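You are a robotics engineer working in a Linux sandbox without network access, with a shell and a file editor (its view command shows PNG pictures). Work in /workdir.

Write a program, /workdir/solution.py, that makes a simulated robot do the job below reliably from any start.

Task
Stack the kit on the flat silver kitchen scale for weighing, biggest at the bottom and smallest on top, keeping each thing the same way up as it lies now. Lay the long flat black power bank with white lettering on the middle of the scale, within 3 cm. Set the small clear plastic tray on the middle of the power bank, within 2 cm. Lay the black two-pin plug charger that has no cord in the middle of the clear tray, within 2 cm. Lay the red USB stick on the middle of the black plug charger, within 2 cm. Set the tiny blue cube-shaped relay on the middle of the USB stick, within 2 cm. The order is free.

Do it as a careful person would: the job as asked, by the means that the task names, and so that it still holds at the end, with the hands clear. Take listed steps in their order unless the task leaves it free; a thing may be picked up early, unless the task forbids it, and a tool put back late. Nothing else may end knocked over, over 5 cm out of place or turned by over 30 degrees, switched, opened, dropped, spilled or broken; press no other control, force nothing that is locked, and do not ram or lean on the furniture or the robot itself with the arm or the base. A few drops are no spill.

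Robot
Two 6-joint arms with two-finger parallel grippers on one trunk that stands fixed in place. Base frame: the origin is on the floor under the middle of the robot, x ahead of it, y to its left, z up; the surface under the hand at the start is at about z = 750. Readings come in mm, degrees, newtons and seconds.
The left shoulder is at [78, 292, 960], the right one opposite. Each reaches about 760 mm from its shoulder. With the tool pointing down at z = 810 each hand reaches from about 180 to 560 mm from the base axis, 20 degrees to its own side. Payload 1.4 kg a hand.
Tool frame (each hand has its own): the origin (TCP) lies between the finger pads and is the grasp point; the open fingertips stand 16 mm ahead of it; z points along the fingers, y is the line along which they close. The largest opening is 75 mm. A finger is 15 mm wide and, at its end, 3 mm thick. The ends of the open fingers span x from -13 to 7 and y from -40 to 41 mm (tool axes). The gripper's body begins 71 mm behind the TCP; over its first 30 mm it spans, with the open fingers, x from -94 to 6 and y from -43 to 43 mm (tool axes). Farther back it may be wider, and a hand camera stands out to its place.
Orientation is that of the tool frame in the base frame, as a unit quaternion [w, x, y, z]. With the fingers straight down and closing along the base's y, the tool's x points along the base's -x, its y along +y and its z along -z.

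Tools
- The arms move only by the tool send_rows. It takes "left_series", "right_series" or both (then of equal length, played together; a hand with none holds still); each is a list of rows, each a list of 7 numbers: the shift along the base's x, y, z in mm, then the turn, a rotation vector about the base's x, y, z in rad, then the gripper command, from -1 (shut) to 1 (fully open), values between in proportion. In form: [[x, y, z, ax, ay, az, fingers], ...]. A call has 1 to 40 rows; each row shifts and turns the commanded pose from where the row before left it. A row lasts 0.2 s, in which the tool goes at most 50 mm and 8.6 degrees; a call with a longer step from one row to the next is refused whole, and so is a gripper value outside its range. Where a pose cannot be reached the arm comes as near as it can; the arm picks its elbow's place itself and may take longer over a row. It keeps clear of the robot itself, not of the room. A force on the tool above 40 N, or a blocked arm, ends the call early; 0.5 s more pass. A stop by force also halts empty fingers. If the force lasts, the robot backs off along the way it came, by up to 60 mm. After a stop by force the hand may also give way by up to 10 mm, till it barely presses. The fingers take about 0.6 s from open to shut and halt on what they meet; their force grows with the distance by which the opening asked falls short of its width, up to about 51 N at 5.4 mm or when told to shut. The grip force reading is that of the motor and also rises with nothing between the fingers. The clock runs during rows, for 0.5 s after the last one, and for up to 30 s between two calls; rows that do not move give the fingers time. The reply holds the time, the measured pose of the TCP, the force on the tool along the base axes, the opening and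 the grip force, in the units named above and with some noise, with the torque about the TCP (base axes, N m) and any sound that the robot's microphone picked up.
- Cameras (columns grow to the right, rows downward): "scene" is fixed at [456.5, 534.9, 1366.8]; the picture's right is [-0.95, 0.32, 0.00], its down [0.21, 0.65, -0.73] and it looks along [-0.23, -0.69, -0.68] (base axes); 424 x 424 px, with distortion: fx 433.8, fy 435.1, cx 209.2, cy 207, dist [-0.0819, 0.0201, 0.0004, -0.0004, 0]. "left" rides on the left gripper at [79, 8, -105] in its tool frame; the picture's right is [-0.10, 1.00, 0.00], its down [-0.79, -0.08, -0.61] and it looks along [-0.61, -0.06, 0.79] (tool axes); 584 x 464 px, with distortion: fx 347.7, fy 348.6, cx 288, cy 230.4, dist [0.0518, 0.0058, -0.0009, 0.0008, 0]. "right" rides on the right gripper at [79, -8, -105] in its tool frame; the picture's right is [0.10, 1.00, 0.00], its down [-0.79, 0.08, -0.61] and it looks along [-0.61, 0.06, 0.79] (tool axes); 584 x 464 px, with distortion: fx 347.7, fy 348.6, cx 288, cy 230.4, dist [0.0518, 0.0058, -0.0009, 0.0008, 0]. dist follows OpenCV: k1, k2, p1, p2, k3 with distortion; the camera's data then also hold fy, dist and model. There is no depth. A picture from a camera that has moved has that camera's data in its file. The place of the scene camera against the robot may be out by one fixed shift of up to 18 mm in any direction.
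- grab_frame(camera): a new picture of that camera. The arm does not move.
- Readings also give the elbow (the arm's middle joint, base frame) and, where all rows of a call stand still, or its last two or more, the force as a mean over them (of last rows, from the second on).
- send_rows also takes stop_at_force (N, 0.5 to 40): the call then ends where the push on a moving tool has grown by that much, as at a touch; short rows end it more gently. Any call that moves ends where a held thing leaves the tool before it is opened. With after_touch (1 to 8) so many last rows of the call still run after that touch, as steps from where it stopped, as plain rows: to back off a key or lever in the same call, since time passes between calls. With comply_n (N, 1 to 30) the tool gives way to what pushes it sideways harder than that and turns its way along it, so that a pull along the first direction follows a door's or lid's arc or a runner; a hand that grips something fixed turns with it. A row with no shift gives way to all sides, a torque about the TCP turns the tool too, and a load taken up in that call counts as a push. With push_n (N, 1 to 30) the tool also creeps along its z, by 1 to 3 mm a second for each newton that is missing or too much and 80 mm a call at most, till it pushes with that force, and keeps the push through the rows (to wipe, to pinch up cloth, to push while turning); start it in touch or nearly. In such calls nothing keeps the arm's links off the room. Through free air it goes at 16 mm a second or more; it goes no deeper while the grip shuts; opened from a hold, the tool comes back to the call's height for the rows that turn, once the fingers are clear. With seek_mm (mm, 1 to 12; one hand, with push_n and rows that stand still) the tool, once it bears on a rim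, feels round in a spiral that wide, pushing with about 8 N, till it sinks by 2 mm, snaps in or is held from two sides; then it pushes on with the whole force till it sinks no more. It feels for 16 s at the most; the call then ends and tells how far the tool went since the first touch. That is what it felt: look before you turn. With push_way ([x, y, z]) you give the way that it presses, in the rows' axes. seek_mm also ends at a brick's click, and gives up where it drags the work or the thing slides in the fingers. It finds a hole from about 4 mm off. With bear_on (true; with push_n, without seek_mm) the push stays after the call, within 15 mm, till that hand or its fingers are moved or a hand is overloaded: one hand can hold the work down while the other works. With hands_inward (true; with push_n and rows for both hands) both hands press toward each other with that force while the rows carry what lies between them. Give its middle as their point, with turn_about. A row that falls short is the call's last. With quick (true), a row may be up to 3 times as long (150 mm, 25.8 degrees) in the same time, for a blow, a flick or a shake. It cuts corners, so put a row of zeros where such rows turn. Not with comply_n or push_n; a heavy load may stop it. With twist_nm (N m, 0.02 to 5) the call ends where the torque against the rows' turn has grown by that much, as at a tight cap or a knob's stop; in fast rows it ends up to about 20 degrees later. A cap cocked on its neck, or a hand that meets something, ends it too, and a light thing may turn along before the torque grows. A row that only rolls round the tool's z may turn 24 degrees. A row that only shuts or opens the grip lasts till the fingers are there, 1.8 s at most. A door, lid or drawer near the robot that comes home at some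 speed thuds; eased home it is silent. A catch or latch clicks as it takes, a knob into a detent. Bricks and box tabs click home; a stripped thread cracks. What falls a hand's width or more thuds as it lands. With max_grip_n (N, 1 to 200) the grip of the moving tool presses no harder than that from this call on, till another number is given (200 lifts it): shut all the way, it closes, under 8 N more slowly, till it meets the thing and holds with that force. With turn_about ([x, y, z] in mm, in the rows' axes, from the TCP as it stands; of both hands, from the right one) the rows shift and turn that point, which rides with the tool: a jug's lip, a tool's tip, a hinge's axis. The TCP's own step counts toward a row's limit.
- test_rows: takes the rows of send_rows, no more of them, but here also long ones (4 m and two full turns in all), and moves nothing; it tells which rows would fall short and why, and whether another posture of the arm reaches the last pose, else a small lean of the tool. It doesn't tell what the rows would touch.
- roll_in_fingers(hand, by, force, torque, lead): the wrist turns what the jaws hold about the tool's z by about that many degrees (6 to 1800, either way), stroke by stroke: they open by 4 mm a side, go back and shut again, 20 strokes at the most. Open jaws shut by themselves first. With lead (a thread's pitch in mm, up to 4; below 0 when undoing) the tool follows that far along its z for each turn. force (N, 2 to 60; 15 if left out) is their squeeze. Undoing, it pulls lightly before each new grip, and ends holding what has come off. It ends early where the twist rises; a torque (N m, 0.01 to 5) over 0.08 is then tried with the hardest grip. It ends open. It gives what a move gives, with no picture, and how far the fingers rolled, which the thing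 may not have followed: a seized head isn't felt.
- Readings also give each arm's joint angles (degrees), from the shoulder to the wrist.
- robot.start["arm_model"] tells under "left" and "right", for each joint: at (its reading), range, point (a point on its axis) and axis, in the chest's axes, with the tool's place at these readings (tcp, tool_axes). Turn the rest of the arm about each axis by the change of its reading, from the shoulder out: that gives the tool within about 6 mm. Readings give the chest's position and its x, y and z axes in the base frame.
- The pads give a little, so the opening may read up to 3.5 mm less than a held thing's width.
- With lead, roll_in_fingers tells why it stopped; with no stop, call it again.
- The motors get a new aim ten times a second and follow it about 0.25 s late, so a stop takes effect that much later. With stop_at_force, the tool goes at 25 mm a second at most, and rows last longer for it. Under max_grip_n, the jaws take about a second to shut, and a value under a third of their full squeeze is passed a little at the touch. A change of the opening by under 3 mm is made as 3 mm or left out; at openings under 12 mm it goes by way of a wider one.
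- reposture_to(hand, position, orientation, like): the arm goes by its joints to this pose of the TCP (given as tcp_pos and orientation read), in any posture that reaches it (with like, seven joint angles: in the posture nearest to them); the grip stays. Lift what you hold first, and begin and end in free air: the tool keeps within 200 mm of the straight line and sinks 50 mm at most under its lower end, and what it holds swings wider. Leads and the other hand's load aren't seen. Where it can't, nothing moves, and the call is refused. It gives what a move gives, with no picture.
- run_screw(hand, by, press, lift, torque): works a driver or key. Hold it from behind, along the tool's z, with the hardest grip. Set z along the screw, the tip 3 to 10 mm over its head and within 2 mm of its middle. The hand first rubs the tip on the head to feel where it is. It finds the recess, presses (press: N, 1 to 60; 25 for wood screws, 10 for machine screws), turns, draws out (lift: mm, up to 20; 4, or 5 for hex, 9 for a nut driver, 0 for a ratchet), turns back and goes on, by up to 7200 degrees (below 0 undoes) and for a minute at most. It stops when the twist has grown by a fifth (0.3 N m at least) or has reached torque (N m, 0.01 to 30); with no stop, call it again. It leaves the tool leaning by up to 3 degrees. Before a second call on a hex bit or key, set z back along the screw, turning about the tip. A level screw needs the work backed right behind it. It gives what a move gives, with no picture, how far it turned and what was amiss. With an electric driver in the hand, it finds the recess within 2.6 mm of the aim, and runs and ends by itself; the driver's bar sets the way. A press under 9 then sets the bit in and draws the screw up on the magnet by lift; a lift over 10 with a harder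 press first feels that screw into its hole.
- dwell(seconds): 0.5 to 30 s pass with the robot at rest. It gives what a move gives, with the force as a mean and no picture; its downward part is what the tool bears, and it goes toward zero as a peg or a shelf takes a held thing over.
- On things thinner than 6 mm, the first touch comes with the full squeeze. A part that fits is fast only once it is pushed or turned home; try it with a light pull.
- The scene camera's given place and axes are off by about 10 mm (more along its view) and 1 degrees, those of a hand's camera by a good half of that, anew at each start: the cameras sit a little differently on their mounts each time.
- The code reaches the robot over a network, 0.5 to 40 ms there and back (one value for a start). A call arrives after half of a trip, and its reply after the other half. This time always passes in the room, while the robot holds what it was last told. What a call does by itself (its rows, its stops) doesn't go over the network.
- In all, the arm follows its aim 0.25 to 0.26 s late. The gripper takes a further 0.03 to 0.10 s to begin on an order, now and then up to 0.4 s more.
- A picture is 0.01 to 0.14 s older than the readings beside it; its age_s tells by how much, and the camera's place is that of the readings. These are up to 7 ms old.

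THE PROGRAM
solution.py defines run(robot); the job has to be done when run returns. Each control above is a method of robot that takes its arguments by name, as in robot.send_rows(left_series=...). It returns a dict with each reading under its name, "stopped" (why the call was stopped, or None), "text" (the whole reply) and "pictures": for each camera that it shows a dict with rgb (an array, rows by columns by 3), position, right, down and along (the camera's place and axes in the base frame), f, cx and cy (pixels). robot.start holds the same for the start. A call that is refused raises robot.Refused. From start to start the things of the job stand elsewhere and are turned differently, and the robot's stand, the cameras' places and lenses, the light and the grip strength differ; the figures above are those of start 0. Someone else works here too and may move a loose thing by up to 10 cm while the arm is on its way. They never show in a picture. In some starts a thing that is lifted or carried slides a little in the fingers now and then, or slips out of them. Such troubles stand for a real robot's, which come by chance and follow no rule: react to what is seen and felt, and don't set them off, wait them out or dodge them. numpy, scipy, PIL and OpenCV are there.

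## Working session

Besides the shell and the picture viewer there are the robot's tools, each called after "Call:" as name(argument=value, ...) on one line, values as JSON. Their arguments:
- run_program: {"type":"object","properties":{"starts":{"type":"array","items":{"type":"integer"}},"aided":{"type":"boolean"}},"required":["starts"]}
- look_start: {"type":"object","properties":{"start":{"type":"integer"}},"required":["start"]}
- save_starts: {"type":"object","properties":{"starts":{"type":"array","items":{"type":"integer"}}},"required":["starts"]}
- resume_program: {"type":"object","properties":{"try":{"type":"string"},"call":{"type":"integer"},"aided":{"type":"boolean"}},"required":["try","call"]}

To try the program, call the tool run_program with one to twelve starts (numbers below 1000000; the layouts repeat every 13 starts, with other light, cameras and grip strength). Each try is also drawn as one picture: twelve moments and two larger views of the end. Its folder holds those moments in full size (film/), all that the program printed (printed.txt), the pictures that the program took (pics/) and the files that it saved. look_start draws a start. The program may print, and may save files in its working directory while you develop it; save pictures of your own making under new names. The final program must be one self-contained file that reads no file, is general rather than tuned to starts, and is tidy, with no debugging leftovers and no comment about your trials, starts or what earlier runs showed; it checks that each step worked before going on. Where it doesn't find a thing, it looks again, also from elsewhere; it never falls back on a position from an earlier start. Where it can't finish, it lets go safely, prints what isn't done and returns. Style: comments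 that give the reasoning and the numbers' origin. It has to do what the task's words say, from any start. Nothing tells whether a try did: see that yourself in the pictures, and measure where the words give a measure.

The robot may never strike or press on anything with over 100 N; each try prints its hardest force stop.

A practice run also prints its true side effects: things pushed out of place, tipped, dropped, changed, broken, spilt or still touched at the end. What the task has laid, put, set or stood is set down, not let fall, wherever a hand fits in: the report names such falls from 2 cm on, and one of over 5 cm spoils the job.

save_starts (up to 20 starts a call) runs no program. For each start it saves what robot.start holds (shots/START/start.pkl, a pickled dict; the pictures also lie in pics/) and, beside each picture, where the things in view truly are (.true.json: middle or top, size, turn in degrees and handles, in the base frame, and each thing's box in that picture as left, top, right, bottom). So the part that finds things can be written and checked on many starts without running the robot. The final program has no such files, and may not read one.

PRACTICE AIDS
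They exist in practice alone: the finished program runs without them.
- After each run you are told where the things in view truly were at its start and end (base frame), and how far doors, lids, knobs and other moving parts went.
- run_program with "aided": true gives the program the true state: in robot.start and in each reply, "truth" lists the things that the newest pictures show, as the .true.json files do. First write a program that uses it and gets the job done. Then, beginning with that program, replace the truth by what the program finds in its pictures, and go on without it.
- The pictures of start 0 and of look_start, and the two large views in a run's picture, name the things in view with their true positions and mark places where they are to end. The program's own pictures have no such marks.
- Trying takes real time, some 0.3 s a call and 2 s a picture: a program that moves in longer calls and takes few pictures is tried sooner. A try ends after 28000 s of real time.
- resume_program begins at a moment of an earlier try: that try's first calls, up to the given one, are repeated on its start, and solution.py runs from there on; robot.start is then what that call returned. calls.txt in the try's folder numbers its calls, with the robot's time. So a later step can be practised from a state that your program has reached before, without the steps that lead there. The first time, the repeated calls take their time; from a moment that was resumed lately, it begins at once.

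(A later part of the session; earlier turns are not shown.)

```bash
cd /workdir && cat src/45_find.py src/50_arm.py
```

```text
# ---------------------------------------------------------------- searching the pictures
# A guess is a row (x, y, yaw). Points on the desk are complex numbers x + iy here, so that a
# product turns them.

WORK_AREA = ((250, -620), (750, 560))


def spots_of(guesses, points):
    """Points given in a thing's plane, for each guess."""
    turn = np.exp(1j * np.radians(guesses[:, 2:]))
    return (guesses[:, :1] + 1j * guesses[:, 1:2] + turn * np.asarray(points)).astype(np.complex64)


def pixels_of(view, camera, spots, height):
    points = np.stack([spots.real, spots.imag, DESK + height + 0 * spots.real], -1).astype(np.float32)
    return view.pixels(apply(inverse(camera).astype(np.float32), points))


def best_guesses(score, guesses, steps, keep=150):
    """Beam search: three times halve the steps round the best guesses. score(guesses, step) rates them."""
    around = np.mgrid[-1:2, -1:2, -1:2].reshape(3, -1).T
    for level in range(4):
        if level:
            steps = steps / 2
            guesses = (guesses[:, None] + around * steps).reshape(-1, 3)
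        scores = np.concatenate([score(guesses[i:i + 20000], steps[0]) for i in range(0, len(guesses), 20000)])
        order = np.argsort(-scores)[:20000]
        order = order[np.sort(np.unique(np.round(guesses[order] / steps / 2), axis=0, return_index=True)[1])[:keep]]
        guesses = guesses[order]
    return guesses, scores[order]


def body_scores(view, camera, thing, floor, guesses, step=0.0):
    """How much (0 to 1) the picture looks like the thing's body at each guess; nan if it isn't in view.
    floor is the height over the desk of what it lies on."""
    half, count = thing.high[:2], 2 if step > 3.9 else 5
    sides = np.repeat([1, 1j, -1, -1j], count)
    rim = sides * (1 + 1j * np.tile(np.linspace(-1, 1, 2 * count + 1)[1::2] * 0.85, 4))
    rim = rim.real * half[0] + 1j * rim.imag * half[1]
    pixel = np.linalg.norm(camera[:3, 3] - (*guesses[0, :2], DESK)) / view.picture["f"]
    gap = max(0.8 * step, np.clip(2.3 * pixel, 2.5, half[1] * 0.6))
    inner, outer = spots_of(guesses, rim - gap * sides), spots_of(guesses, rim + 1.5 * gap * sides)
    # The outline runs along the foot of the sides that face the camera and along the top of the others.
    facing = ((complex(*camera[:2, 3]) - inner) * np.conj(outer - inner)).real > 0
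    height = floor + np.where(facing, thing.low[2] + 0.4 * thing.shape[-1], thing.high[2] - 0.4 * thing.shape[-1])
    inner, outer = pixels_of(view, camera, inner, height), pixels_of(view, camera, outer, height)
    core = pixels_of(view, camera, spots_of(guesses, 0.55 * rim), floor + (thing.low[2] + thing.high[2]) / 2)
    seen = view.shows(inner) & view.shows(outer)
    change = sample(view.tones, inner) - sample(view.tones, outer)
    if floor:
        # Beside it is glossy steel or black plastic, so any change of colour may be its edge.
        ends = np.tanh(np.linalg.norm(change * (1, 3, 3), axis=-1) / (0.12 if thing.clear else 0.4))
        scores = ends * (0.5 if thing.clear else view.likeness(thing, inner, None, 1.7) * view.likeness(thing, core, None, 1.7))
    else:
        way = np.divide(thing.tone, np.square(thing.tone_spread))
        ends = np.clip(change @ way / (0.7 * way @ thing.tone), 0, 1)
        scores = (view.likeness(thing, inner, outer) * (0.4 + 0.6 * view.likeness(thing, core, outer, 1.5))
                  * (0.3 + 0.7 * sample(view.wood, outer)))
    # The colour has to end on all four sides; that tells the USB stick from a red handle, for one.
    weakest = np.where(seen, ends, 0.5).reshape(-1, 4, count).mean(2).min(1)
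    return np.where(seen.mean(1) > 0.55, np.where(seen, scores, 0.15).mean(1) * (0.5 + 0.5 * weakest), np.nan)


def outside_by(spots, T, size):
    """How far the spots lie outside the footprint of a box at the pose T."""
    own = (spots - complex(*T[:2, 3])) * np.exp(-1j * math.radians(yaw_of(T)))
    return np.hypot(np.maximum(np.abs(own.real) - size[0] / 2, 0), np.maximum(np.abs(own.imag) - size[1] / 2, 0))


def covered(world, spots, support, but, margin):
    """Which spots of a support lie under a known thing, or within the margin of one."""
    taken = np.zeros(spots.shape, bool)
    for thing in world.known:
        if thing.parent is support and thing is not but:
            taken |= outside_by(spots, *world.bounds(thing)) <= margin
    return taken


def search(world, thing, support, views, area=WORK_AREA):
    """The thing's likeliest pose on the support by all these pictures: its mean score in them, the pose,
    and the picture that shows it best."""
    length, width, _ = thing.size
    step = np.clip(width / 5, 4, 12 if support is None else 5)
    turns = math.ceil(math.pi * length / 2.6 / step)       # so that the ends move little more than a step
    places = np.mgrid[area[0][0]:area[1][0]:step, area[0][1]:area[1][1]:step].reshape(2, -1).T
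    places = places[~covered(world, places @ (1, 1j), support, thing, width / 4)]
    floor = 0.0
    if support:
        floor = world.frame(support)[2, 3] + support.deck - DESK
        places = places[outside_by(places @ (1, 1j), *world.bounds(support)) < 4]
    cameras, found = [world.camera(view) for view in views], []
    for view, camera in zip(views, cameras) if len(places) else ():
        pixels = pixels_of(view, camera, places @ (1, 1j), floor + (thing.low[2] + thing.high[2]) / 2)
        seen = view.shows(pixels)
        if seen.any():
            # Only the places whose colour is most like the thing's are worth trying at every yaw.
            likely = places[seen][np.argsort(-view.likeness(thing, pixels[seen], None, 5))[:3000]]
            guesses = np.c_[np.repeat(likely, turns, 0), np.tile(np.arange(turns) * 180 / turns, len(likely))]
            found.append(best_guesses(lambda g, s: np.nan_to_num(body_scores(view, camera, thing, floor, g, s)),
                                      guesses, np.array([step, step, 180 / turns]))[0])
    if not found:
        return 0.0, None, None
    guesses = np.concatenate(found)
    scores = np.array([body_scores(view, camera, thing, floor, guesses) for view, camera in zip(views, cameras)])
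    best = np.nansum(scores - 0.12, axis=0).argmax()
    (x, y, yaw), scores = guesses[best], scores[:, best]
    nearness = np.nan_to_num(scores / [math.dist(c[:2, 3], (x, y)) + c[2, 3] - DESK for c in cameras])
    return (np.nansum(scores) / max(1, np.isfinite(scores).sum()), level_pose(x, y, DESK + floor, yaw),
            views[nearness.argmax()])


def find_tall_box(world, views):
    """The clear box shows only as thin lines with wood on both sides: its foot and its upright corners."""
    x, y = TALL_BOX[0] / 2, TALL_BOX[1] / 2
    lines = [((-x, 15 - y, 0), (-x, y - 15, 0), 14), ((15 - x, -y, 0), (x - 15, -y, 0), 14),
             ((3 - x, 3 - y, 10), (3 - x, 3 - y, 140), 6), ((x - 3, 3 - y, 10), (x - 3, 3 - y, 140), 6)]
    points = np.concatenate([np.linspace(a, b, n) for a, b, n in lines])
    ways = np.concatenate([np.tile(np.subtract(b, a) / math.dist(a, b), (n, 1)) for a, b, n in lines])
    maps = []
    for view in views:
        dx, dy = (cv2.Sobel(np.log(view.rgb.sum(2) + 12), -1, *order) / 8 for order in ((1, 0), (0, 1)))
        # Gradients with their angle doubled add up along a line, whichever side is the darker.
        grain = cv2.GaussianBlur(cv2.merge([dx * dx - dy * dy, 2 * dx * dy]), (0, 0), 2)
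        plain = cv2.GaussianBlur(view.wood, (0, 0), 4) ** 3 * view.open
        maps.append((view, world.camera(view), grain / (np.linalg.norm(grain, axis=2) + 0.022 ** 2)[..., None] * plain[..., None]))

    def score(guesses, _):
        total = 0
        for view, camera, grain in maps:
            here, ahead = (pixels_of(view, camera, spots_of(guesses, p[:, :2] @ (1, 1j)), p[:, 2])
                           for p in (points, points + ways))
            way = np.exp(2j * np.angle((ahead - here) @ (1, 1j)))
            total = total - ((sample(grain, here) @ (1, 1j)) * np.conj(way)).real.mean(1)
        return total

    guesses = np.mgrid[330:600:5, 280:720:5, -9:10:3].reshape(3, -1).T.astype(float)
    for thing in world.known:
        guesses = guesses[(np.abs(guesses[:, :2] - world.frame(thing)[:2, 3]) > (x, y)).any(1)]
    guesses, scores = best_guesses(score, guesses, np.array([5, 5, 3.0]))
    return level_pose(*guesses[0, :2], DESK, guesses[0, 2]), scores[0]


def cluttered_spots(world, views):
    """The spots that are not bare desk, by the pictures' vote; what lies under the kit counts as bare."""
    grid = np.mgrid[230:680:5, -330:380:5]
    spots = (grid[0] + 1j * grid[1]).ravel()
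    points = np.c_[spots.real, spots.imag, np.full(len(spots), DESK)]
    votes, voters = np.zeros(len(spots)), np.zeros(len(spots))
    for view in views:
        back = inverse(world.camera(view))
        pixels = view.pixels(apply(back, points))
        seen = view.shows(pixels)
        for thing in world.known:
            seen &= ~behind(apply(back, points), back @ world.frame(thing), thing)
        votes += seen * (sample(view.wood, pixels) > 0.55)
        voters += seen
    taken = (votes <= 0.6 * voters) & ~covered(world, spots, None, world.things[0], 8)
    # Single spots are glints or the shadows of the kit.
    taken = cv2.morphologyEx(taken.reshape(grid[0].shape).astype(np.uint8), cv2.MORPH_OPEN, np.ones((3, 3)))
    return spots[taken.ravel() > 0]


# ---------------------------------------------------------------- moving an arm

FULL_OPEN = 75.0
# How far friction leaves each joint behind its command, degrees (measured).
FRICTION = np.array([0.18, 0.66, 0.34, 0.22, 0.30, 0.27])
# In a pose's error, one degree weighs as much as 0.8 mm.
ERROR_WEIGHTS = np.array([0.8, 0.8, 0.8, 1, 1, 1])


class Arm:
    """Drives one arm by its read joint angles and makes up for the friction in them."""

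    def __init__(self, robot, hand):
        self.robot, self.hand = robot, hand
        self.reply = robot.start
        self.opening = FULL_OPEN
        self.command = read_pose(self.reply, hand)
        self.droop = np.zeros(6)    # what each joint needs on top of its friction, learnt on the way

    @property
    def joints(self):
        return joints_for(self.hand, read_pose(self.reply, self.hand))

    @property
    def width(self):
        return self.reply[self.hand + "_grip_width"]

    def _send(self, commands, still, **options):
        """Send joint commands as rows, then some rows at rest."""
        grip, rows, reached = 2 * self.opening / FULL_OPEN - 1, [], [self.command]
        for joints in commands:
            # The robot keeps a tenth of a mm of each shift; rounding here keeps that from adding up.
            step = difference(reached[-1], link_poses(self.hand, joints)[-1])
            step = np.r_[step[:3].round(2), step[3:].round(1)]
            reached.append(nudged(reached[-1], step))
            rows.append([*step[3:], *np.radians(step[:3]), grip])
        rows = np.array(rows + [[0] * 6 + [grip]] * still, float).tolist()
        for first in range(0, len(rows), 40):
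            try:
                self.reply = self.robot.send_rows(**{self.hand + "_series": rows[first:first + 40]}, **options)
            except self.robot.Refused as refusal:
                raise Trouble(f"the {self.hand} arm refused a move: {refusal}") from refusal
            self.command = reached[min(first + 40, len(reached) - 1)]
            why = self.reply["stopped"] or ("out of reach" in self.reply["text"] and "out of reach")
            if why:
                self.command = read_pose(self.reply, self.hand)
                raise Trouble(f"the {self.hand} arm stopped: {why}")

    def _lead_through(self, wanted):
        """Command each joint ahead of where it is wanted, by its friction on the side to which it goes."""
        commands, way = [], np.zeros(6)
        for before, joints in zip(wanted, wanted[1:]):
            way = np.clip(way + (joints - before) / 0.15, -1, 1)
            commands.append(joints + self.droop + FRICTION * way)
        self._send(commands, 1)
        # The limit keeps a blocked arm from pressing with more than some 10 N.
        self.droop = np.clip(self.droop + 0.5 * (wanted[-1] - self.joints), -1, 1)

    def follow(self, path, speed):
        """Go through these joint angles, easing in and out, at no more than speed mm a row."""
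        path = np.array([self.joints, *path])
        poses = [link_poses(self.hand, q)[-1] for q in path]
        # One degree of turn counts as 5 mm, so that 35 mm a row stay under the 8.6 degrees allowed.
        legs = [max(np.linalg.norm((B - A)[:3, 3]), 5 * np.linalg.norm(turn_between(A, B)), 1e-3)
                for A, B in zip(poses, poses[1:])]
        along = np.r_[0, np.cumsum(legs)]
        count = max(2, math.ceil(along[-1] / speed) + 2)
        pace = np.minimum(np.minimum(np.arange(count) + 1, count - np.arange(count)) / 3, 1)
        stations = np.r_[0, np.cumsum(pace)] / pace.sum() * along[-1]
        self._lead_through(np.array([np.interp(stations, along, path[:, j]) for j in range(6)]).T)

    def settle(self, goal, tolerance, tries=8):
        """Inch the joints toward the goal till the tool is within the tolerance. Returns the error that is left."""
        wanted = link_poses(self.hand, goal)[-1]
        slopes = np.array([difference(wanted, link_poses(self.hand, goal + step)[-1]) * ERROR_WEIGHTS
                           for step in np.eye(6)]).T
        for left in range(tries, -1, -1):
            miss = difference(read_pose(self.reply, self.hand), wanted) * ERROR_WEIGHTS
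            if np.linalg.norm(miss) < tolerance or not left:
                return np.linalg.norm(miss)
            # Damping leaves out the joint moves that cancel each other; each one adds its own scatter.
            step = slopes.T @ np.linalg.solve(slopes @ slopes.T + np.eye(6), miss)
            self._lead_through(np.linspace(self.joints, self.joints + 0.8 * step, 3))

    def set_opening(self, opening, force=200):
        self.opening = float(np.clip(opening, 0, FULL_OPEN))
        self._send([], 3, max_grip_n=force)
```

```bash
cd /workdir && cat src/60_plan.py
```

```text
# ---------------------------------------------------------------- choosing grips and ways

LOOK_HEIGHT = 75.0    # over a grip; from there the hand's camera sees the whole thing and its neighbours


@dataclass(eq=False)
class Grip:
    pose: np.ndarray    # of the tool in the thing's frame
    axis: int           # the thing's axis along which the fingers close
    opening: float      # on the way down
    lean: float
    cost: float


@functools.lru_cache
def grips(thing):
    """Ways to take a thing, the best first. A tilt keeps the pads flat on its sides, a lean doesn't."""
    found = []
    for yaw, tilt, lean in itertools.product(thing.grip_yaws, (0, 6, 12, 18, 24, 30, -6, -12, -18, -24),
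                                             (0, 5, -5, 12, -12, 18, -18, 24, -24, 30, -30)):
        axis = 0 if yaw % 180 else 1
        opening, turn = min(thing.size[axis] + 14, FULL_OPEN), hand_turn(yaw, tilt, lean)
        tips = apply(turn, [(x, y * (opening / 2 + 2), 16) for x in (7.5, -5) for y in (1, -1)])[:, 2]
        if np.ptp(tips) + thing.tip_height < thing.size[2] + 4 + 3 * (lean != 0) and abs(lean) * thing.size[axis] < 480:
            pad = apply(turn, (1, 0, 10))
            found.append(Grip(shifted(turn, (-pad[0], -pad[1], thing.tip_height - tips.min())), axis, opening, lean,
                              abs(tilt - 2) ** 2 / 25 + 2.5 * abs(lean) + 3 * (thing.size[axis] > min(thing.size[:2]))))
    return sorted(found, key=lambda grip: grip.cost)


@functools.lru_cache
def hand_spheres(opening):
    """The gripper as spheres (x, y, z, radius) in tool axes, from the robot's description and pictures."""
    def chain(corners, radius=0):
        return [(*p, radius) for a, b in zip(corners, corners[1:])
                for p in np.linspace(a, b, int(math.dist(a, b) / max(6, radius)) + 2)]

    spheres = chain([(-44, 0, -90), (-44, 0, -200)], 32) + [(84, 0, -110, 32)]      # motor, camera
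    for z in (-52, -90):
        spheres += chain([(10, 45, z), (-100, 45, z), (-100, -45, z), (10, -45, z), (10, 45, z)])
    edges = [(10.3, 22.5, -54), (9.6, 6.7, -14), (8.4, 2.6, 15), (7.5, 0, 16), (-5, 0, 16), (-5, 2.6, 15),
             (-60, 15, -35), (-100, 23, -52), (-60, 0, -50), (-5, 0, 16)]
    for side in (1, -1):
        spheres += chain((np.array(edges) + (0, opening / 2, 0)) * (1, side, 1))
    return np.array(spheres)


def lift_needed(spheres, boxes, beside, above):
    """By how much the spheres have to rise to pass over each box that they come this close beside."""
    spots, lowest, need = spheres[:, :2] @ (1, 1j), spheres[:, 2] - spheres[:, 3], 0.0
    for T, size in boxes:
        near = outside_by(spots, T, size) <= spheres[:, 3] + beside
        if near.any():
            need = max(need, T[2, 3] + size[2] + above - lowest[near].min())
    return need


class Planner:
    def __init__(self, world):
        self.world = world
        self.tall_box = None
        self.clutter = None     # spots that are not bare desk

    def boxes(self, but=()):
        found = [self.world.bounds(thing) for thing in self.world.known if thing not in but and thing.parent not in HANDS]
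        # The box's walls stand a little outside the lines by which it was found.
        return found + ([] if self.tall_box is None else [(self.tall_box, np.add(TALL_BOX, (6, 6, 0)))])

    def spheres(self, hand, T, opening):
        """The hand and the wrist at the tool pose T, in the room."""
        own = hand_spheres(round(opening))
        pitch_joint, lean_joint = link_poses(hand, joints_for(hand, T))[3:5]
        wrist = [(*pitch_joint[:3, 3], 50)] + [(*apply(lean_joint, (x, 0, 0)), 32) for x in (-35, -60, -85)]
        return np.vstack([np.c_[apply(T, own[:, :3]), own[:, 3]], wrist])

    def effort(self, hand, T, opening, boxes):
        """How awkward it is to come down to this tool pose; infinite where the arm can't or would bump."""
        cost = 0.0
        for height in (0, LOOK_HEIGHT):
            joints = self.world.joints_to_read(hand, raised(T, height))
            room = np.minimum(joints - JOINT_LOW, JOINT_HIGH - joints)
            if room.min() < 0:
                return math.inf
            cost += 0.3 * np.maximum(0, 12 - room).sum()
        spheres = self.spheres(hand, T, opening)
        for margin, penalty in ((3, math.inf), (6, 25), (10, 12), (16, 4)):
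            if lift_needed(spheres, boxes, margin, 0.3 * margin) > 0:
                return cost + penalty
        return cost

    def best_way(self, hand, thing, source, targets, boxes, limit=math.inf):
        """The cheapest (cost, grip, target) with which this hand takes the thing from the source to one of
        the targets, or None. boxes holds what is in the way at either end."""
        best = None
        for grip in grips(thing):
            if grip.cost >= limit:
                break
            taking = grip.cost + self.effort(hand, source @ grip.pose, grip.opening, boxes[0])
            for target in targets if taking < limit else ():
                cost = taking + self.effort(hand, target @ grip.pose, grip.opening, boxes[1])
                if cost < limit:
                    limit, best = cost, (cost, grip, target)
        return best

    def seats(self, thing, support):
        """The poses in which the thing lies on the middle of its support, lengthwise. With pins or a
        plug, the middle is taken between that of the body and that of the whole, where it also balances."""
        deck = self.world.frame(support) @ support.along(1 / 3) @ pose((0, 0, support.deck))
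        crosswise = support is self.world.things[0] or thing is self.world.things[-1]
        return [deck @ pose(turn=(0, 0, yaw)) @ thing.along(-1 / 3) for yaw in range(0, 360, 90 if crosswise else 180)]

    def free_places(self, thing, near):
        """Poses on the bare desk with room for the fingers round the thing, the nearest to a point first."""
        length, width = thing.size[0] + 2 * thing.prong_length, thing.size[1]
        grid = np.mgrid[230:680:5, -330:380:5]
        spots = (grid[0] + 1j * grid[1]).ravel()
        taken = np.concatenate([self.clutter, *[spots[outside_by(spots, *box) <= 0] for box in self.boxes([thing])]])
        places = [level_pose(x, y, DESK, yaw) for x in range(330, 600, 20) for y in range(-240, 260, 20)
                  for yaw in (0, 45, 90, 135)]
        places.sort(key=lambda T: math.dist(T[:2, 3], near))
        return (T for T in places if outside_by(taken, T, (length, width)).min() > 28)

    def plan(self, thing, support):
        """The next move toward the seat: (hand, grip, target, what the target lies on)."""
        source, seats = self.world.frame(thing), self.seats(thing, support)
        start, middle, end = (self.boxes([thing, *under]) for under in (rests_on(thing), [], [support, *rests_on(support)]))
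        best, limit = None, math.inf
        for hand in sorted(HANDS, key=lambda hand: math.dist(ARM_FOOT[hand][:2], source[:2, 3])):
            way = self.best_way(hand, thing, source, seats, (start, end), min(limit, 60))
            if way:
                limit, best = way[0], (hand, way[1], way[2], support)
        # Setting it down on the way is worth as much as a tilt of 25 degrees. Both arms reach best near (400, 0).
        for place in itertools.islice(self.free_places(thing, (400, 0)), 24) if limit > 20 else ():
            for first, second in (HANDS, HANDS[::-1]):
                onward = self.best_way(second, thing, place, seats, (middle, end), min(limit - 20, 20))
                way = onward and self.best_way(first, thing, source, [place, place @ pose(turn=(0, 0, 180))],
                                               (start, middle), limit - 20 - onward[0])
                if way:
                    limit, best = way[0] + onward[0] + 20, (first, way[1], way[2], None)
        if best is None:
            raise Trouble(f"neither arm can take the {thing.name} from where it lies")
        return best

    def plan_aside(self, thing):
        """A move that takes the thing off the stack and to the bare desk."""
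        source = self.world.frame(thing)
        boxes = self.boxes([thing, *rests_on(thing)]), self.boxes([thing])
        for place, hand in itertools.product(itertools.islice(self.free_places(thing, (400, 0)), 24), HANDS):
            way = self.best_way(hand, thing, source, [place, place @ pose(turn=(0, 0, 180))], boxes, 60)
            if way:
                return hand, way[1], way[2], None
        raise Trouble(f"neither arm can take the {thing.name} off the stack")

    def place_for_load(self, hand, thing):
        """The nearest pose on the bare desk in which the hand can set down what it holds."""
        held, boxes = inverse(self.world.frame(thing)) @ self.world.tool(hand), self.boxes()
        for place in self.free_places(thing, self.world.frame(thing)[:2, 3]):
            for target in (place, place @ pose(turn=(0, 0, 180))):
                if self.effort(hand, target @ held, self.world.arms[hand].width + 11, boxes) < 20:
                    return target
        raise Trouble(f"there is no free place for the {thing.name}")

    def viewpoints(self, spot, height):
        """Hands and tool poses, that high over the desk, whose cameras see the spot from several sides."""
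        boxes = self.boxes()
        for hand in sorted(HANDS, key=lambda hand: math.dist(ARM_FOOT[hand][:2], spot)):
            outward = math.degrees(math.atan2(*np.subtract(spot, ARM_FOOT[hand][:2])[::-1]))
            for yaw in (0, 60, -60):
                for tilt in (0, 12, 24, -12):
                    # What lies 20 degrees ahead of the fingers' direction is clear of them in the picture.
                    ahead = (height + 105) * math.tan(math.radians(20 + tilt)) - 79 - 1.8 * tilt
                    T = shifted(hand_turn(outward + yaw, tilt), apply(level_pose(*spot, DESK + height, outward + yaw), (-ahead, 0, 0)))
                    if (within_range(self.world.joints_to_read(hand, T), 0) and math.hypot(*T[:2, 3]) > 260
                            and lift_needed(self.spheres(hand, T, FULL_OPEN), boxes, 22, 14) <= 0):
                        yield hand, T
                        break

    def route(self, hand, goal):
        """Joint angles along a straight way to the goal that rises over whatever stands in between.
        A load is carried low, so that it doesn't fall far if it slips."""
        world, start, boxes = self.world, self.world.tool(hand), self.boxes()
        load = [apply(inverse(start) @ world.frame(thing), thing.body[::5]) for thing in world.known if thing.parent == hand]
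        ends = np.array([joints_for(hand, start), joints_for(hand, goal)])
        length = math.dist(start[:2, 3], goal[:2, 3])
        parts = np.linspace(0, 1, 3 + int(length / 20 + np.abs(ends[1] - ends[0]).max() / 10))
        routes = []
        for first, last in ((0, 1), (0, 0.5), (0.5, 1), (0.3, 0.7)):     # the stretch in which the hand turns
            poses, lifts = [], []
            for part in parts:
                T = link_poses(hand, ends[0] + (ends[1] - ends[0]) * np.clip((part - first) / (last - first), 0, 1))[-1]
                T[:3, 3] = start[:3, 3] + part * (goal - start)[:3, 3]
                if load:
                    T[2, 3] = max(start[2, 3] - 0.7 * part * length, goal[2, 3] - 0.7 * (1 - part) * length)
                spheres = np.vstack([self.spheres(hand, T, world.arms[hand].width),
                                     *[np.c_[apply(T, points), np.full(len(points), 3)] for points in load]])
                beside = min(22, 2 + 0.4 * length * min(part, 1 - part))
                lifts.append(max(lift_needed(spheres, boxes, beside, 14),
                                 DESK + (24 if load else 65) - (spheres[:, 2] - spheres[:, 3]).min()))
                poses.append(T)
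            heights = np.array([T[2, 3] for T in poses]) + lifts
            # Rise a step early and come down a step late, on slopes of 2 in 1 at the most.
            apart = np.maximum(np.abs(parts[:, None] - parts) - parts[1], 0) * length
            heights = np.maximum(heights, (np.where(np.array(lifts) > 0, heights, 0) - 2 * apart).max(1))
            path = [world.joints_to_read(hand, raised(T, z - T[2, 3])) for T, z in zip(poses, heights)]
            if all(within_range(joints, 3) for joints in path):
                routes.append((heights.mean() + 5 * (first + 1 - last), path))
        if not routes:
            raise Trouble(f"the {hand} arm has no free way")
        return min(routes, key=lambda route: route[0])[1] + [world.joints_to_read(hand, goal)]
```

```bash
cd /workdir && cat src/70_job.py dev/logwrap.py
```

```text
# ---------------------------------------------------------------- the job

# Hand poses as (x, y, z, yaw, tilt). Parked, the arms leave the scene camera's view free. The tour
# passes over the tall box and turns the wrists both ways, which shows their errors.
PARK = {"left": (210, 360, 1030, 0, 10), "right": (210, -400, 1030, 0, 10)}
TOUR = {"left": [(340, 190, 1005, -15, 0), (380, 190, 1005, -70, 10), (370, 130, 1005, 55, 10), (305, 360, 1005, 15, 0)],
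        "right": [(350, -130, 990, 20, 5), (390, -150, 990, 80, 10), (370, -100, 990, -55, 10), (320, -330, 990, 0, 0)]}
FOUND = 0.22    # a search's score from which its find is tried; true finds score 0.25 to 0.9
STRAY = 130     # how far a thing may be from where it was: someone may move it by 10 cm


def hand_pose(x, y, z, yaw, tilt):
    return shifted(hand_turn(yaw, tilt), (x, y, z))


def tilt_of(T):
    return math.degrees(math.acos(min(1.0, T[2, 2])))


class Job:
    def __init__(self, robot):
        self.robot = robot
        self.arms = {hand: Arm(robot, hand) for hand in HANDS}
        self.world = World(robot.start, self.arms)
        self.planner = Planner(self.world)
        self.things = self.world.things
        self.working = None    # the hand that isn't parked
        self.grip = None       # with which it took, or is about to take, a thing

    # -- looking

    def picture(self, camera):
        return self.world.view(camera, self.robot.grab_frame(camera=camera)["pictures"][camera])

    def find(self, thing, views, near=None, supports=(None,)):
        """Search the pictures for the thing, everywhere or near a spot. Returns whether it was found."""
        area = WORK_AREA if near is None else (near - STRAY, near + STRAY)
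        finds = [(*search(self.world, thing, support, views, area), support) for support in supports]
        return any(score > FOUND and self.world.adopt(thing, support, T, view)
                   for score, T, view, support in sorted(finds, key=lambda find: -find[0]))

    def look(self, view):
        """Learn from a picture and follow up what has moved. Returns the things that are where they
        are thought to be, and those that should show well but don't."""
        world, seen, missed = self.world, set(), set()
        for thing, (shown, matched) in world.fit(view).items():
            if matched < MATCH and shown > 0.45 and thing.parent not in HANDS:
                if thing.parent is None and self.find(thing, [view], world.frame(thing)[:2, 3]):
                    matched = 1
                elif world.allow_for_move(view, thing, (3, 3, 6, 5, 5, 2)):
                    matched = world.fit(view, [thing]).get(thing, (0, 0))[1]
                if matched < MATCH:
                    missed.add(thing)
            if matched >= MATCH:
                seen.add(thing)
        return seen, missed

    def tour(self):
        """Pictures of the whole desk: one of the scene camera and four of each hand."""
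        self.park()
        views = [self.picture("scene")]
        for thing in self.things:
            if thing.anchor is None and thing.last is None:
                self.find(thing, views)
        for hand in HANDS:
            for station in TOUR[hand]:
                self.sweep(hand, station)
                views.append(self.picture(hand))
                self.world.fit(views[-1])
            self.sweep(hand, PARK[hand])
        return views

    def survey(self):
        """Find the things and the obstacles, and with them the errors of the cameras and the arms."""
        world = self.world
        for hand in HANDS:
            world.view(hand, self.robot.start["pictures"][hand])
            x, y, z = world.tool(hand)[:3, 3]
            if z < 1000:
                self.sweep(hand, (x, y, 1005, 0, 15))
            self.sweep(hand, PARK[hand])
        views = self.tour()
        for thing in self.things:
            score, T, view = search(world, thing, None, views)
            if score > FOUND and (thing.anchor is None or thing.size[0] < 1.25 * thing.size[1]
                                  or math.dist(T[:2, 3], world.frame(thing)[:2, 3]) > 10):
                world.adopt(thing, None, T, view)
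        self.planner.tall_box, _ = find_tall_box(world, views[:5])
        self.planner.clutter = cluttered_spots(world, views)

    def seek(self, thing):
        """Look for a lost thing: round the place where it was, then all over the desk, then closely
        at the spot that is most like it. One that has been carried may have dropped onto the stack."""
        scale = self.things[0]
        supports = [None] + [other for other in self.world.known if thing.last is not None and thing.last[2, 3] > DESK + 8
                             and scale in (other, *rests_on(other))]

        def peer(spot, height):
            views = []
            for hand, T in itertools.islice(self.planner.viewpoints(spot, height), 3):
                self.travel(hand, T)
                views.append(self.picture(hand))
                self.look(views[-1])
                if self.find(thing, views, spot, supports):
                    return True
            return False

        if thing.last is not None and peer(thing.last[:2, 3], 190):
            return
        views = self.tour()
        if not self.find(thing, views, None, supports):
            _, T, _ = search(self.world, thing, None, views)
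            if T is None or not peer(T[:2, 3], 130):
                raise Trouble(f"the {thing.name} is nowhere to be seen")

    # -- moving

    def sweep(self, hand, station):
        """Go by the joints to a pose high over the desk."""
        arm = self.arms[hand]
        arm.follow(np.linspace(arm.joints, joints_for(hand, hand_pose(*station)), 10)[1:], 32)

    def travel(self, hand, goal, speed=30):
        if self.working not in (None, hand):
            self.park()
        self.working = hand
        self.arms[hand].follow(self.planner.route(hand, goal), speed)

    def park(self):
        if self.working:
            self.travel(self.working, hand_pose(*PARK[self.working]))
            self.working = None

    def glide(self, hand, goal, tolerance=None):
        """A short, slow and straight move, ending within the tolerance if one is given."""
        start = self.world.tool(hand)
        path = [self.world.joints_to_read(hand, nudged(start, difference(start, goal) * part))
                for part in np.linspace(0, 1, 5)[1:]]
        self.arms[hand].follow(path, 9)
        if tolerance:
            self.arms[hand].settle(path[-1], tolerance)

    def withdraw(self, hand):
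        """Take the empty hand straight up from between the things, and open it for a free view."""
        self.glide(hand, raised(self.world.tool(hand), LOOK_HEIGHT))
        self.arms[hand].set_opening(FULL_OPEN)
        self.grip = None

    # -- taking and setting down

    def pick(self, hand, thing, grip):
        """Take the thing, looking at it once more at each stage of the way down."""
        world, arm, planned = self.world, self.arms[hand], self.world.bounds(thing)[0]

        def aim(height):
            return raised(world.frame(thing) @ grip.pose, height)

        def check_place():
            if thing not in self.look(self.picture(hand))[0]:
                world.lose(thing)
                raise Trouble(f"the {thing.name} is not where it was")
            if np.abs(difference(planned, world.bounds(thing)[0])).max() > 11:
                raise Trouble(f"the {thing.name} lies otherwise than was planned for")

        self.travel(hand, aim(LOOK_HEIGHT))
        check_place()
        self.grip = grip
        arm.set_opening(grip.opening)
        for height, tolerance in ((thing.size[2] - thing.tip_height + 8, 1.1), (2, 1.3)):
            self.glide(hand, aim(height), tolerance)
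            check_place()
        arm.settle(world.joints_to_read(hand, aim(0)), 0.9)
        arm.set_opening(0, thing.force)
        # The pads give by up to 3.5 mm; leaning fingers stand farther apart.
        if not -4.5 < arm.width - thing.size[grip.axis] < 4 + 0.3 * abs(grip.lean):
            world.lose(thing)
            raise Trouble(f"the fingers closed to {arm.width:.0f} mm on the {thing.name}")
        # The pads centre the thing and square it up; only along them does it stay where it was.
        held, found = inverse(grip.pose), inverse(world.tool(hand)) @ world.frame(thing)
        held[[0, 2], 3] = found[[0, 2], 3]
        spread = np.array([0, 0, 0.5, 1, 1, 1])
        spread[[grip.axis, 1 - grip.axis, 3 + grip.axis]] = 2, 0.5 + 0.5 * abs(grip.lean), 0.4 + 0.1 * abs(grip.lean)
        world.put(thing, hand, world.tool(hand) @ held, spread)
        self.glide(hand, raised(world.tool(hand), 24))
        self.check_hold(hand, thing)

    def holds(self, hand, thing):
        return self.arms[hand].width > thing.size[self.grip.axis] - 5.5

    def check_hold(self, hand, thing):
        """See how the thing sits in the fingers now: it can slide along the pads and turn between them."""
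        view = self.picture(hand)
        if not self.holds(hand, thing):
            raise Trouble(f"the {thing.name} has slipped out")
        slide = np.array([0, 0, 0.7, 0, 0, 4])
        slide[[self.grip.axis, 1 - self.grip.axis, 3 + self.grip.axis, 4 - self.grip.axis]] = 5, 1.5, 0.2, 3
        self.world.loosen(thing, slide / 12)
        self.world.allow_for_move(view, thing, slide)
        return self.look(view)

    def place(self, hand, thing, target, support):
        """Set the held thing down at the target, steering by its outline and that of the support."""
        world, arm = self.world, self.arms[hand]
        on_support = inverse(world.frame(support)) @ target

        def seat():
            T = world.frame(support) @ on_support
            return level_pose(*T[:3, 3], yaw_of(T))

        def aim(height):
            return raised(seat(), height) @ inverse(world.frame(thing)) @ world.tool(hand)

        rim = support.size[2] - support.deck if support else 0
        self.travel(hand, aim(rim + 22), 22)
        seen, missed = self.check_hold(hand, thing)
        stack = [support, *rests_on(support)] if support else []
        if stack and not seen.intersection(stack):
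            world.lose(stack[-1])
            raise Trouble(f"the {stack[-1].name} is not where it was")
        if np.abs(difference(target, seat())).max() > 25:
            raise Trouble(f"the {support.name} lies otherwise than was planned for")
        for _ in range(3):
            for height, tolerance in ((rim + 8, 1.2), (3, 1.2)):
                self.glide(hand, aim(height), tolerance)
                self.check_hold(hand, thing)
            # The aim lies a little past the touch, so that the thing is set down and not let fall.
            arm.settle(world.joints_to_read(hand, aim(-0.7)), 0.9, tries=4)
            if world.frame(thing)[2, 3] < seat()[2, 3] + 2.5:
                break
        else:
            raise Trouble(f"the {thing.name} does not go down onto its place")
        released = world.frame(thing)
        arm.set_opening(min(arm.width + 11, FULL_OPEN))
        world.put(thing, support, level_pose(*released[:2, 3], seat()[2, 3], yaw_of(released)), (0.2, 0.2, 2, 1.5, 1.5, 0.3))
        self.withdraw(hand)
        if thing not in self.look(self.picture(hand))[0]:
            world.lose(thing)
            raise Trouble(f"the {thing.name} is not where it was set down")

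    def recover(self):
        """After a trouble, free the working hand: what it still holds is set down on the desk."""
        hand = self.working
        if self.grip is None:
            return
        for thing in self.world.known:
            if thing.parent == hand and self.holds(hand, thing):
                return self.place(hand, thing, self.planner.place_for_load(hand, thing), None)
            if thing.parent == hand:
                self.world.lose(thing)
        self.arms[hand].set_opening(self.grip.opening)
        self.withdraw(hand)

    # -- the order of the work

    def seated(self, thing, support):
        """Whether the thing lies level on the middle of its support. One that carries nothing yet is
        held to a closer limit, since it is easily set right."""
        if thing.parent is not support:
            return False
        world, loaded = self.world, any(other.parent is thing for other in self.things)
        offset = math.dist(*((world.frame(t) @ t.along(1 / 3))[:2, 3] for t in (thing, support)))
        return offset < thing.tolerance * (0.7 if loaded else 0.45) and tilt_of(world.frame(thing)) < 9

    def undone(self):
        return [(thing, support) for support, thing in zip(self.things, self.things[1:])
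                if not self.seated(thing, support)]

    def step(self):
        """The next piece of work on the lowest thing that isn't seated."""
        thing, support = self.undone()[0]
        for needed in (support, thing):
            if needed.anchor is None:
                return self.seek(needed)
        in_the_way = [other for other in self.world.known if other is not thing and support in rests_on(other)]
        if in_the_way:
            thing = max(in_the_way, key=lambda other: len(rests_on(other)))
        hand, grip, target, under = self.planner.plan_aside(thing) if in_the_way else self.planner.plan(thing, support)
        self.pick(hand, thing, grip)
        self.place(hand, thing, target, under)

    def run(self):
        self.survey()
        troubles = 0
        # Five things, each passed on once, take ten steps.
        for _ in range(40):
            try:
                self.recover()
                if not self.undone() or troubles >= 12:
                    break
                self.step()
            except Trouble as trouble:
                troubles += 1
                print("Trouble:", trouble)
        self.park()
        for thing, support in self.undone():
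            print(f"Not done: the {thing.name} does not lie on the middle of the {support.name}.")


def run(robot):
    Job(robot).run()


# ---- development only
import pickle as _pickle, time as _time, traceback as _tb, copy as _copy
_run = run; _NOTES = []; _TRUTH = {}
_TN = {'kitchen scale': ('kitchen scale', 90), 'power bank': ('power bank', 90), 'clear tray': ('small clear tray', 0), 'plug charger': ('plug charger', 0), 'USB stick': ('usb stick', 0), 'relay': ('relay', 0)}
class _Log:
    def __init__(s, r):
        s._r = r; s.start = r.start; s.Refused = r.Refused; s.log = [('start', {}, r.start)]
    def __getattr__(s, n):
        def f(**k):
            o = getattr(s._r, n)(**k)
            c = dict(o)
            for t in o.get('truth') or []: _TRUTH[t['name']] = {**t, 'call': len(s.log)}
            if 'truth' in c: c['truth'] = [t for t in c['truth'] if 'size' in t]
            if n == 'grab_frame':
                c['pictures'] = {a: {**p, 'rgb': cv2.imencode('.png', p['rgb'])[1]} for a, p in o['pictures'].items()}
            s.log.append((n, k, c)); return o
        return f
def _note(kind, **k): _NOTES.append(dict(kind=kind, call=len(_LOG.log) - 1, **k))
def _wrap(cls, name, after):
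    old = getattr(cls, name)
    def new(self, *a, **k):
        n0 = len(_LOG.log)
        try: r = old(self, *a, **k)
        except Trouble as e: _note('trouble', where=name, text=str(e)); raise
        after(self, r, len(_LOG.log) - n0, *a, **k); return r
    setattr(cls, name, new)
def _snap(W):
    return dict(state=W.state.copy(), cov=W.cov.astype(np.float32), things=[(t.parent.name if isinstance(t.parent, Thing) else t.parent, t.anchor, t.prong_votes) for t in W.things],
                frames={t.name: W.frame(t) for t in W.known}, tools={h: W.tool(h) for h in HANDS})
_fit0 = World.fit
def _fit(W, view, things=None):
    before = _snap(W); r = _fit0(W, view, things)
    _note('fit', cam=view.camera, report={t.name: v for t, v in r.items()}, before=before, after=_snap(W), camera=W.camera(view), truth={n: _TRUTH.get(v[0]) for n, v in _TN.items()}); return r
World.fit = _fit
_wrap(Arm, 'settle', lambda s, r, n, goal, tol, **k: _note('settle', hand=s.hand, left=r, n=n, tol=tol, miss=difference(link_poses(s.hand, goal)[-1], link_poses(s.hand, s.joints)[-1]), force=s.reply[s.hand + '_force']))
_wrap(Arm, 'set_opening', lambda s, r, n, *a, **k: _note('open', hand=s.hand, asked=a[0], width=s.width, force=s.reply[s.hand + '_finger_force']))
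_wrap(World, 'adopt', lambda s, r, n, thing, sup, T, view: _note('adopt', thing=thing.name, ok=r, at=T[:2, 3], on=sup and sup.name))
_wrap(World, 'allow_for_move', lambda s, r, n, view, thing, spread: r and _note('moved', thing=thing.name))
def _planned(s, r, n, thing, *a):
    R = r[1].pose
    _note('plan', thing=thing.name, hand=r[0], tilt=round(math.degrees(math.atan2(-R[2, 0], -R[2, 2]))), lean=r[1].lean, target=r[2], on=r[3] and r[3].name, box=s.tall_box)
_wrap(Planner, 'plan', _planned)
for _n in ('pick', 'place', 'seek'): _wrap(Job, _n, lambda s, r, n, *a, _n=_n: _note(_n, result=r))
def run(robot):
    global _LOG
    _LOG = L = _Log(robot); t = _time.process_time()
    try: _run(L)
    except Exception: print(_tb.format_exc()[-600:])
    finally:
        _note('end', cpu=_time.process_time() - t)
        _NOTES[-1]['frames'] = _NOTES and [n for n in _NOTES if n['kind'] == 'fit'][-1]['after']['frames']
        _pickle.dump(L.log, open('log.pkl', 'wb'))
        _pickle.dump(_NOTES, open('notes.pkl', 'wb'))
```

```bash
cd /workdir && ls; ls runs | tail -30; ls dev; cat dev/rep.py dev/tl.py dev/arm.py dev/replay.py dev/refit.py dev/h.py
```

```text
build.sh
dev
pics
runs
shots
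solution.py
src
start0
view
003_start9
004_start1
006_start15
006_start17
006_start19
006_start20
006_start21
006_start22
006_start23
006_start24
006_start25
006_start26
006_start29
006_start31
007_start21
007_start25
007_start26
008_start1
008_start9
009_start1
009_start9
010_start2
010_start21
010_start25
010_start26
010_start4
010_start6
r007_start21
r007_start25
r007_start26
arm.py
base_probe.py
cal.pkl
cal2.pkl
camerr.py
common.py
det.pkl
efit.py
finger.pkl
h.py
kin.py
logwrap.py
montage.py
overview.py
probe_settle.py
refit.py
rep.py
replay.py
shape_p.pkl
shapes_dev.py
sheet.py
sm.py
sub.py
survey_probe.py
t1.py
t10.py
t2.py
t3.py
t4.py
t5.py
t6.py
t7.py
t8.py
t9.py
tl.py
truecam15.pkl
truecam17.pkl
truecam19.pkl
truecam20.pkl
truecam21.pkl
truecam22.pkl
truecam23.pkl
truecam24.pkl
truecam25.pkl
truecam26.pkl
truecam29.pkl
truecam31.pkl
exec(open('/workdir/dev/h.py').read())
def load(run):
    d=glob.glob(f'/workdir/runs/{run}')[-1]; return d,pickle.load(open(d+'/notes.pkl','rb'))
def report(run,first=0,last=10**9):
    d,N=load(run); line=''
    for n in N:
        if not first<=n['call']<=last: continue
        k=n['kind']
        if k=='plan': print(line); line='%d PLAN %s %s t%d l%d ->%s(%d,%d) '%(n['call'],n['thing'][:2],n['hand'][0],n['tilt'],n['lean'],(n['on'] or '')[:2],*n['target'][:2,3])
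        elif k=='fit': line+='[%d '%n['call']+' '.join('%s%d/%d'%(t[:2],min(9,b*10),min(9,a*10)) for t,(a,b) in n['report'].items() if a>.25 and (b<.7 or line[line.find('PLAN')+5:][:2]==t[:2]))+'] '
        elif k=='settle': line+='s%d:%.1f '%(n['n'],n['left'])
        elif k=='open': line+='w%.1f '%n['width']
        elif k=='adopt': line+='adopt-%s%s '%(n['thing'][:2],'' if n['ok'] else '-NO')
        elif k=='trouble': line+='TROUBLE(%d %s) '%(n['call'],n['text'])
        elif k=='moved': line+='MOVED-%s '%n['thing'][:2]
        elif k=='pick': line+='|| '
        elif k=='end': line+='END %d cpu%d'%(n['call'],n['cpu'])
    print(line)
def pics(run,calls,cols=3,w=584,crop=None,over=True):
    d,N=load(run); L,F=logframes(d+'/log.pkl'); F={f['i']:f for f in F}; ims=[]; things={t.name:t for t in make_things()}
    for c in calls:
        f=F[c]; v=View(f['cam'],f['p'],None); rgb=f['p']['rgb']; im=(255*np.clip(rgb/np.percentile(rgb,99),0,1)**.7).astype(np.uint8); x0,y0,x1,y1=crop or (0,0,*rgb.shape[1::-1]); s=w/(x1-x0)
        im=cv2.resize(im[y0:y1,x0:x1],None,fx=s,fy=s,interpolation=cv2.INTER_CUBIC)
        for n in [n for n in N if n['kind']=='fit' and n['call']==c][-1:] if over else []:
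            for t,P in n['after']['frames'].items():
                B=apply(inverse(n['camera'])@P,things[t].body)
                if B[:,2].min()>20:
                    for u in v.outline(B,40)[1]:
                        if abs(u).max()<2000: cv2.circle(im,(int((u[0]+.5-x0)*s),int((u[1]+.5-y0)*s)),1,(0,255,0) if n['report'].get(t,(0,0))[1]>=.5 else (255,0,255),-1)
        cv2.putText(im,str(c),(4,16),0,.55,(255,255,0),1); ims.append(im)
    sheet(ims,cols,'/workdir/view/s.png',w,max(i.shape[0] for i in ims))
if __name__=='__main__':
    a=sys.argv[1:]
    if a[0]=='p': pics(a[1],eval(a[2]),**eval('dict(%s)'%(a[3] if len(a)>3 else '')))
    else:
        for r in a[0].split(','): print('==',r,end=''); report(r,*map(int,a[1:]))
exec(open('/workdir/dev/rep.py').read().split("if __name__")[0])
def timeline(run,first=0,last=10**9,names=None):
    d,N=load(run); prev={}; out=[]
    for n in N:
        if n['kind']!='fit' or not first<=n['call']<=last: continue
        for i,(name,t) in enumerate(n['truth'].items()):
            if not t or t['call']!=n['call'] or names and name[:2] not in names: continue
            held=n['after']['things'][i][0] in HANDS; cur=np.r_[t['centre'],t['yaw'],t['tilt']]
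            F=n['after']['frames'].get(name); th=make_things()[i]; th.prong_votes=n['after']['things'][i][2]
            e=None if F is None else apply(F@th.along(.5),(0,0,th.size[2]/2))-t['centre']
            if names or (not held and (name not in prev or np.abs(cur-prev[name]).max()>2.5)):
                if names or name in prev: out.append('%d %s%s(%d,%d,%d y%d t%d)%s'%(n['call'],name[:2],'*'*held,*cur,'' if e is None else 'e'+str(e.round().astype(int)).replace('  ',' ')))
                prev[name]=cur
    print(run,'; '.join(out))
if __name__=='__main__':
    a=sys.argv[1:]
    for r in a[0].split(','): timeline(r,*map(int,a[1:3]),*a[3:])
exec(open('/workdir/dev/rep.py').read().split("if __name__")[0])
def show(run,hand,a,b):
    d,N=load(run); L=pickle.load(open(d+'/log.pkl','rb'))
    T=read_pose(L[0][2],hand); M=inverse(T)@camera_pose(L[0][2]['pictures'][hand]); last=L[0][2]
    for i,(n,k,o) in enumerate(L):
        if n=='grab_frame' and k['camera']==hand and a<=i<=b: p=o['pictures'][hand]; print(i,'pic',difference(read_pose(last,hand),camera_pose(p)@inverse(M)),p.get('age_s'))
        if n!='send_rows' or hand+'_series' not in k: continue
        last=o
        for r in k[hand+'_series']: T=nudged(T,np.r_[np.degrees(r[3:6]),r[:3]])
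        if o['stopped']: T=read_pose(o,hand)
        if a<=i<=b:
            q=joints_for(hand,read_pose(o,hand)); c=joints_for(hand,T)
            print(i,len(k[hand+'_series']),'t',o['time'],'q',q.round(1),'lead',(c-q).round(1),'p',np.array(o[hand+'_tcp_pos']),'F',np.array(o[hand+'_force']),o['stopped'] or '')
if __name__=='__main__': show(sys.argv[1],sys.argv[2],int(sys.argv[3]),int(sys.argv[4]))
"""Runs the current program against the pictures and readings of a logged try. Writes /tmp/replay/<run>/."""
import sys,os,glob,pickle,cv2
class Done(BaseException): pass
class Player:
    class Refused(Exception): pass
    def __init__(s,L,stop): s.L=L; s.start=L[0][2]; s.i=0; s.last=s.start; s.stop=stop
    def sync(s,j): return j>=len(s.L) or s.L[j][0]=='grab_frame' or 'max_grip_n' in s.L[j][1]
    def skip(s):
        while not s.sync(s.i+1):
            s.i+=1; s.last=s.L[s.i][2]
            if s.last['stopped']: return s.last
        return {**s.last,'stopped':None,'text':''}
    def send_rows(s,**k):
        if 'max_grip_n' not in k: return s.skip()
        s.skip()
        if s.i+1>=min(s.stop,len(s.L)) or s.L[s.i+1][0]!='send_rows': raise Done
        s.i+=1; s.last=s.L[s.i][2]; return s.last
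    def grab_frame(s,camera):
        s.skip()
        if s.i+1>=min(s.stop,len(s.L)) or s.L[s.i+1][1].get('camera')!=camera: raise Done
        s.i+=1; o=s.L[s.i][2]
        return {**o,'pictures':{a:{**p,'rgb':cv2.imdecode(p['rgb'],1)} for a,p in o['pictures'].items()}}
run=sys.argv[1]; d=glob.glob(f'/workdir/runs/{run}')[-1]; out=f'/workdir/runs/r{os.path.basename(d)}'; os.makedirs(out,exist_ok=True)
G={}; exec(''.join(open(f).read() for f in sorted(glob.glob('/workdir/src/[0-9]*.py'))+['/workdir/dev/logwrap.py']),G)
P=Player(pickle.load(open(d+'/log.pkl','rb')),int(sys.argv[2]) if len(sys.argv)>2 else 10**9)
G['Arm'].settle=lambda s,*a,**k: s._send([],1) or 0
G['_note']=lambda kind,**k: G['_NOTES'].append(dict(kind=kind,call=P.i,**k))
os.chdir(out)
if os.path.lexists('log.pkl'): os.remove('log.pkl')
try: G['run'](P)
except Done: print('replay ends at',P.i)
os.remove('log.pkl'); os.symlink(d+'/log.pkl','log.pkl')
exec(open('/workdir/dev/rep.py').read().split("if __name__")[0])
def restore(W,snap):
    W.state=snap['state'].copy(); c=snap['cov'].astype(float); w,v=np.linalg.eigh((c+c.T)/2); W.cov=(v*np.maximum(w,1e-7))@v.T; by={t.name:t for t in W.things}
    for t,(p,a,vt) in zip(W.things,snap['things']): t.parent=by.get(p,p); t.anchor=a; t.prong_votes=vt
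class Rep:
    def __init__(s,run):
        s.d,s.N=load(run); s.L,F=logframes(s.d+'/log.pkl'); s.F={f['i']:f for f in F}; s.arms,s.W=setup(s.L[0][2])
    def at(s,c,which='before'):
        n=[n for n in s.N if n['kind']=='fit' and n['call']==c][0]
        o=[o for k,_,o in s.L[:c] if k in('send_rows','start')][-1]
        for a in s.arms.values(): a.reply=o
        restore(s.W,n[which]); f=s.F[c]; v=s.W.view(f['cam'],f['p']); restore(s.W,n[which]); return n,v
    def calls(s): return sorted({n['call'] for n in s.N if n['kind']=='fit'})
def overlay(W,v,rep,crop=None,w=584,label=''):
    rgb=v.picture['rgb']; im=(255*np.clip(rgb/np.percentile(rgb,99),0,1)**.7).astype(np.uint8); x0,y0,x1,y1=crop or (0,0,*rgb.shape[1::-1]); s=w/(x1-x0)
    im=cv2.resize(im[y0:y1,x0:x1],None,fx=s,fy=s,interpolation=cv2.INTER_CUBIC)
    for t,(px,*_) in W._outlines(v,W.known,W.state).items():
        for u in px[::max(1,len(px)//40)]: cv2.circle(im,(int((u[0]+.5-x0)*s),int((u[1]+.5-y0)*s)),1,(0,255,0) if rep.get(t,(0,0))[1]>=.5 else (255,0,255),-1)
    cv2.putText(im,label,(4,16),0,.55,(255,255,0),1); return im
if __name__=='__main__':
    a=sys.argv[1:]; ims=[]; show=eval(a[1]) if len(a)>1 else []; kw=eval('dict(%s)'%(a[2] if len(a)>2 else '')); cols=kw.pop('cols',3)
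    for run in a[0].split(','):
        R=Rep(run); line=run+' '
        for c in show or R.calls():
            n,v=R.at(c); t=time.time(); rep=R.W.fit(v)
            line+='[%d '%c+' '.join('%s%d>%d'%(t.name[:2],100*n['report'].get(t.name,(0,0))[1],100*m) for t,(s,m) in rep.items() if s>.3)+'] '
            if show: ims.append(overlay(R.W,v,rep,label=str(c),**kw))
        print(line,'g%.2f t%.1f'%(v.grain,time.time()-t))
    if ims: sheet(ims,cols,'/workdir/view/s.png',ims[0].shape[1],max(i.shape[0] for i in ims))
import sys,glob,json,pickle,time,os; sys.path.insert(0,'/workdir/dev')
from sheet import *
exec(''.join(open(f).read() for f in sorted(glob.glob('/workdir/src/[0-9]*.py'))))
np.set_printoptions(precision=2,suppress=True,linewidth=200)
TN={'kitchen scale':('kitchen scale',90),'power bank':('power bank',90),'clear tray':('small clear tray',0),'plug charger':('plug charger',0),'USB stick':('usb stick',0),'relay':('relay',0)}
def truth_of(s): 
    T={}
    for c in('scene','left','right'):
        for t in json.load(open(f'/workdir/shots/{s}/pics/000_{c}.true.json'))['things']: T[t['name']]=t
    return T
def tpose(T,thing):
    n,a=TN[thing.name]; t=T[n]; return level_pose(t['centre'][0],t['centre'][1],t['foot_top_z'][0],t['yaw']+a)@pose((-thing.prong_length/2,0,0))
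class Fake:
    def __init__(s,st): s.start=st
def setup(st):
    arms={h:Arm(Fake(st),h) for h in HANDS}; return arms,World(st,arms)
def draw(W,view,scale=1,gamma=.6):
    im=(255*(view.picture['rgb']/255.)**gamma).astype(np.uint8); im=cv2.resize(im,None,fx=scale,fy=scale,interpolation=cv2.INTER_CUBIC)
    for t,(px,n,m,sh) in W._outlines(view,W.known,W.state).items():
        for u in px: cv2.circle(im,(int((u[0]+.5)*scale),int((u[1]+.5)*scale)),0 if scale<1.5 else 1,(0,255,0),-1)
    cs,_=cv2.findContours(cv2.resize(view.open,None,fx=scale,fy=scale,interpolation=cv2.INTER_NEAREST),cv2.RETR_LIST,cv2.CHAIN_APPROX_SIMPLE); cv2.drawContours(im,cs,-1,(90,90,255),1)
    return im
SURV=(15,17,19,20,21,22,23,24,25,26,29,31)
```

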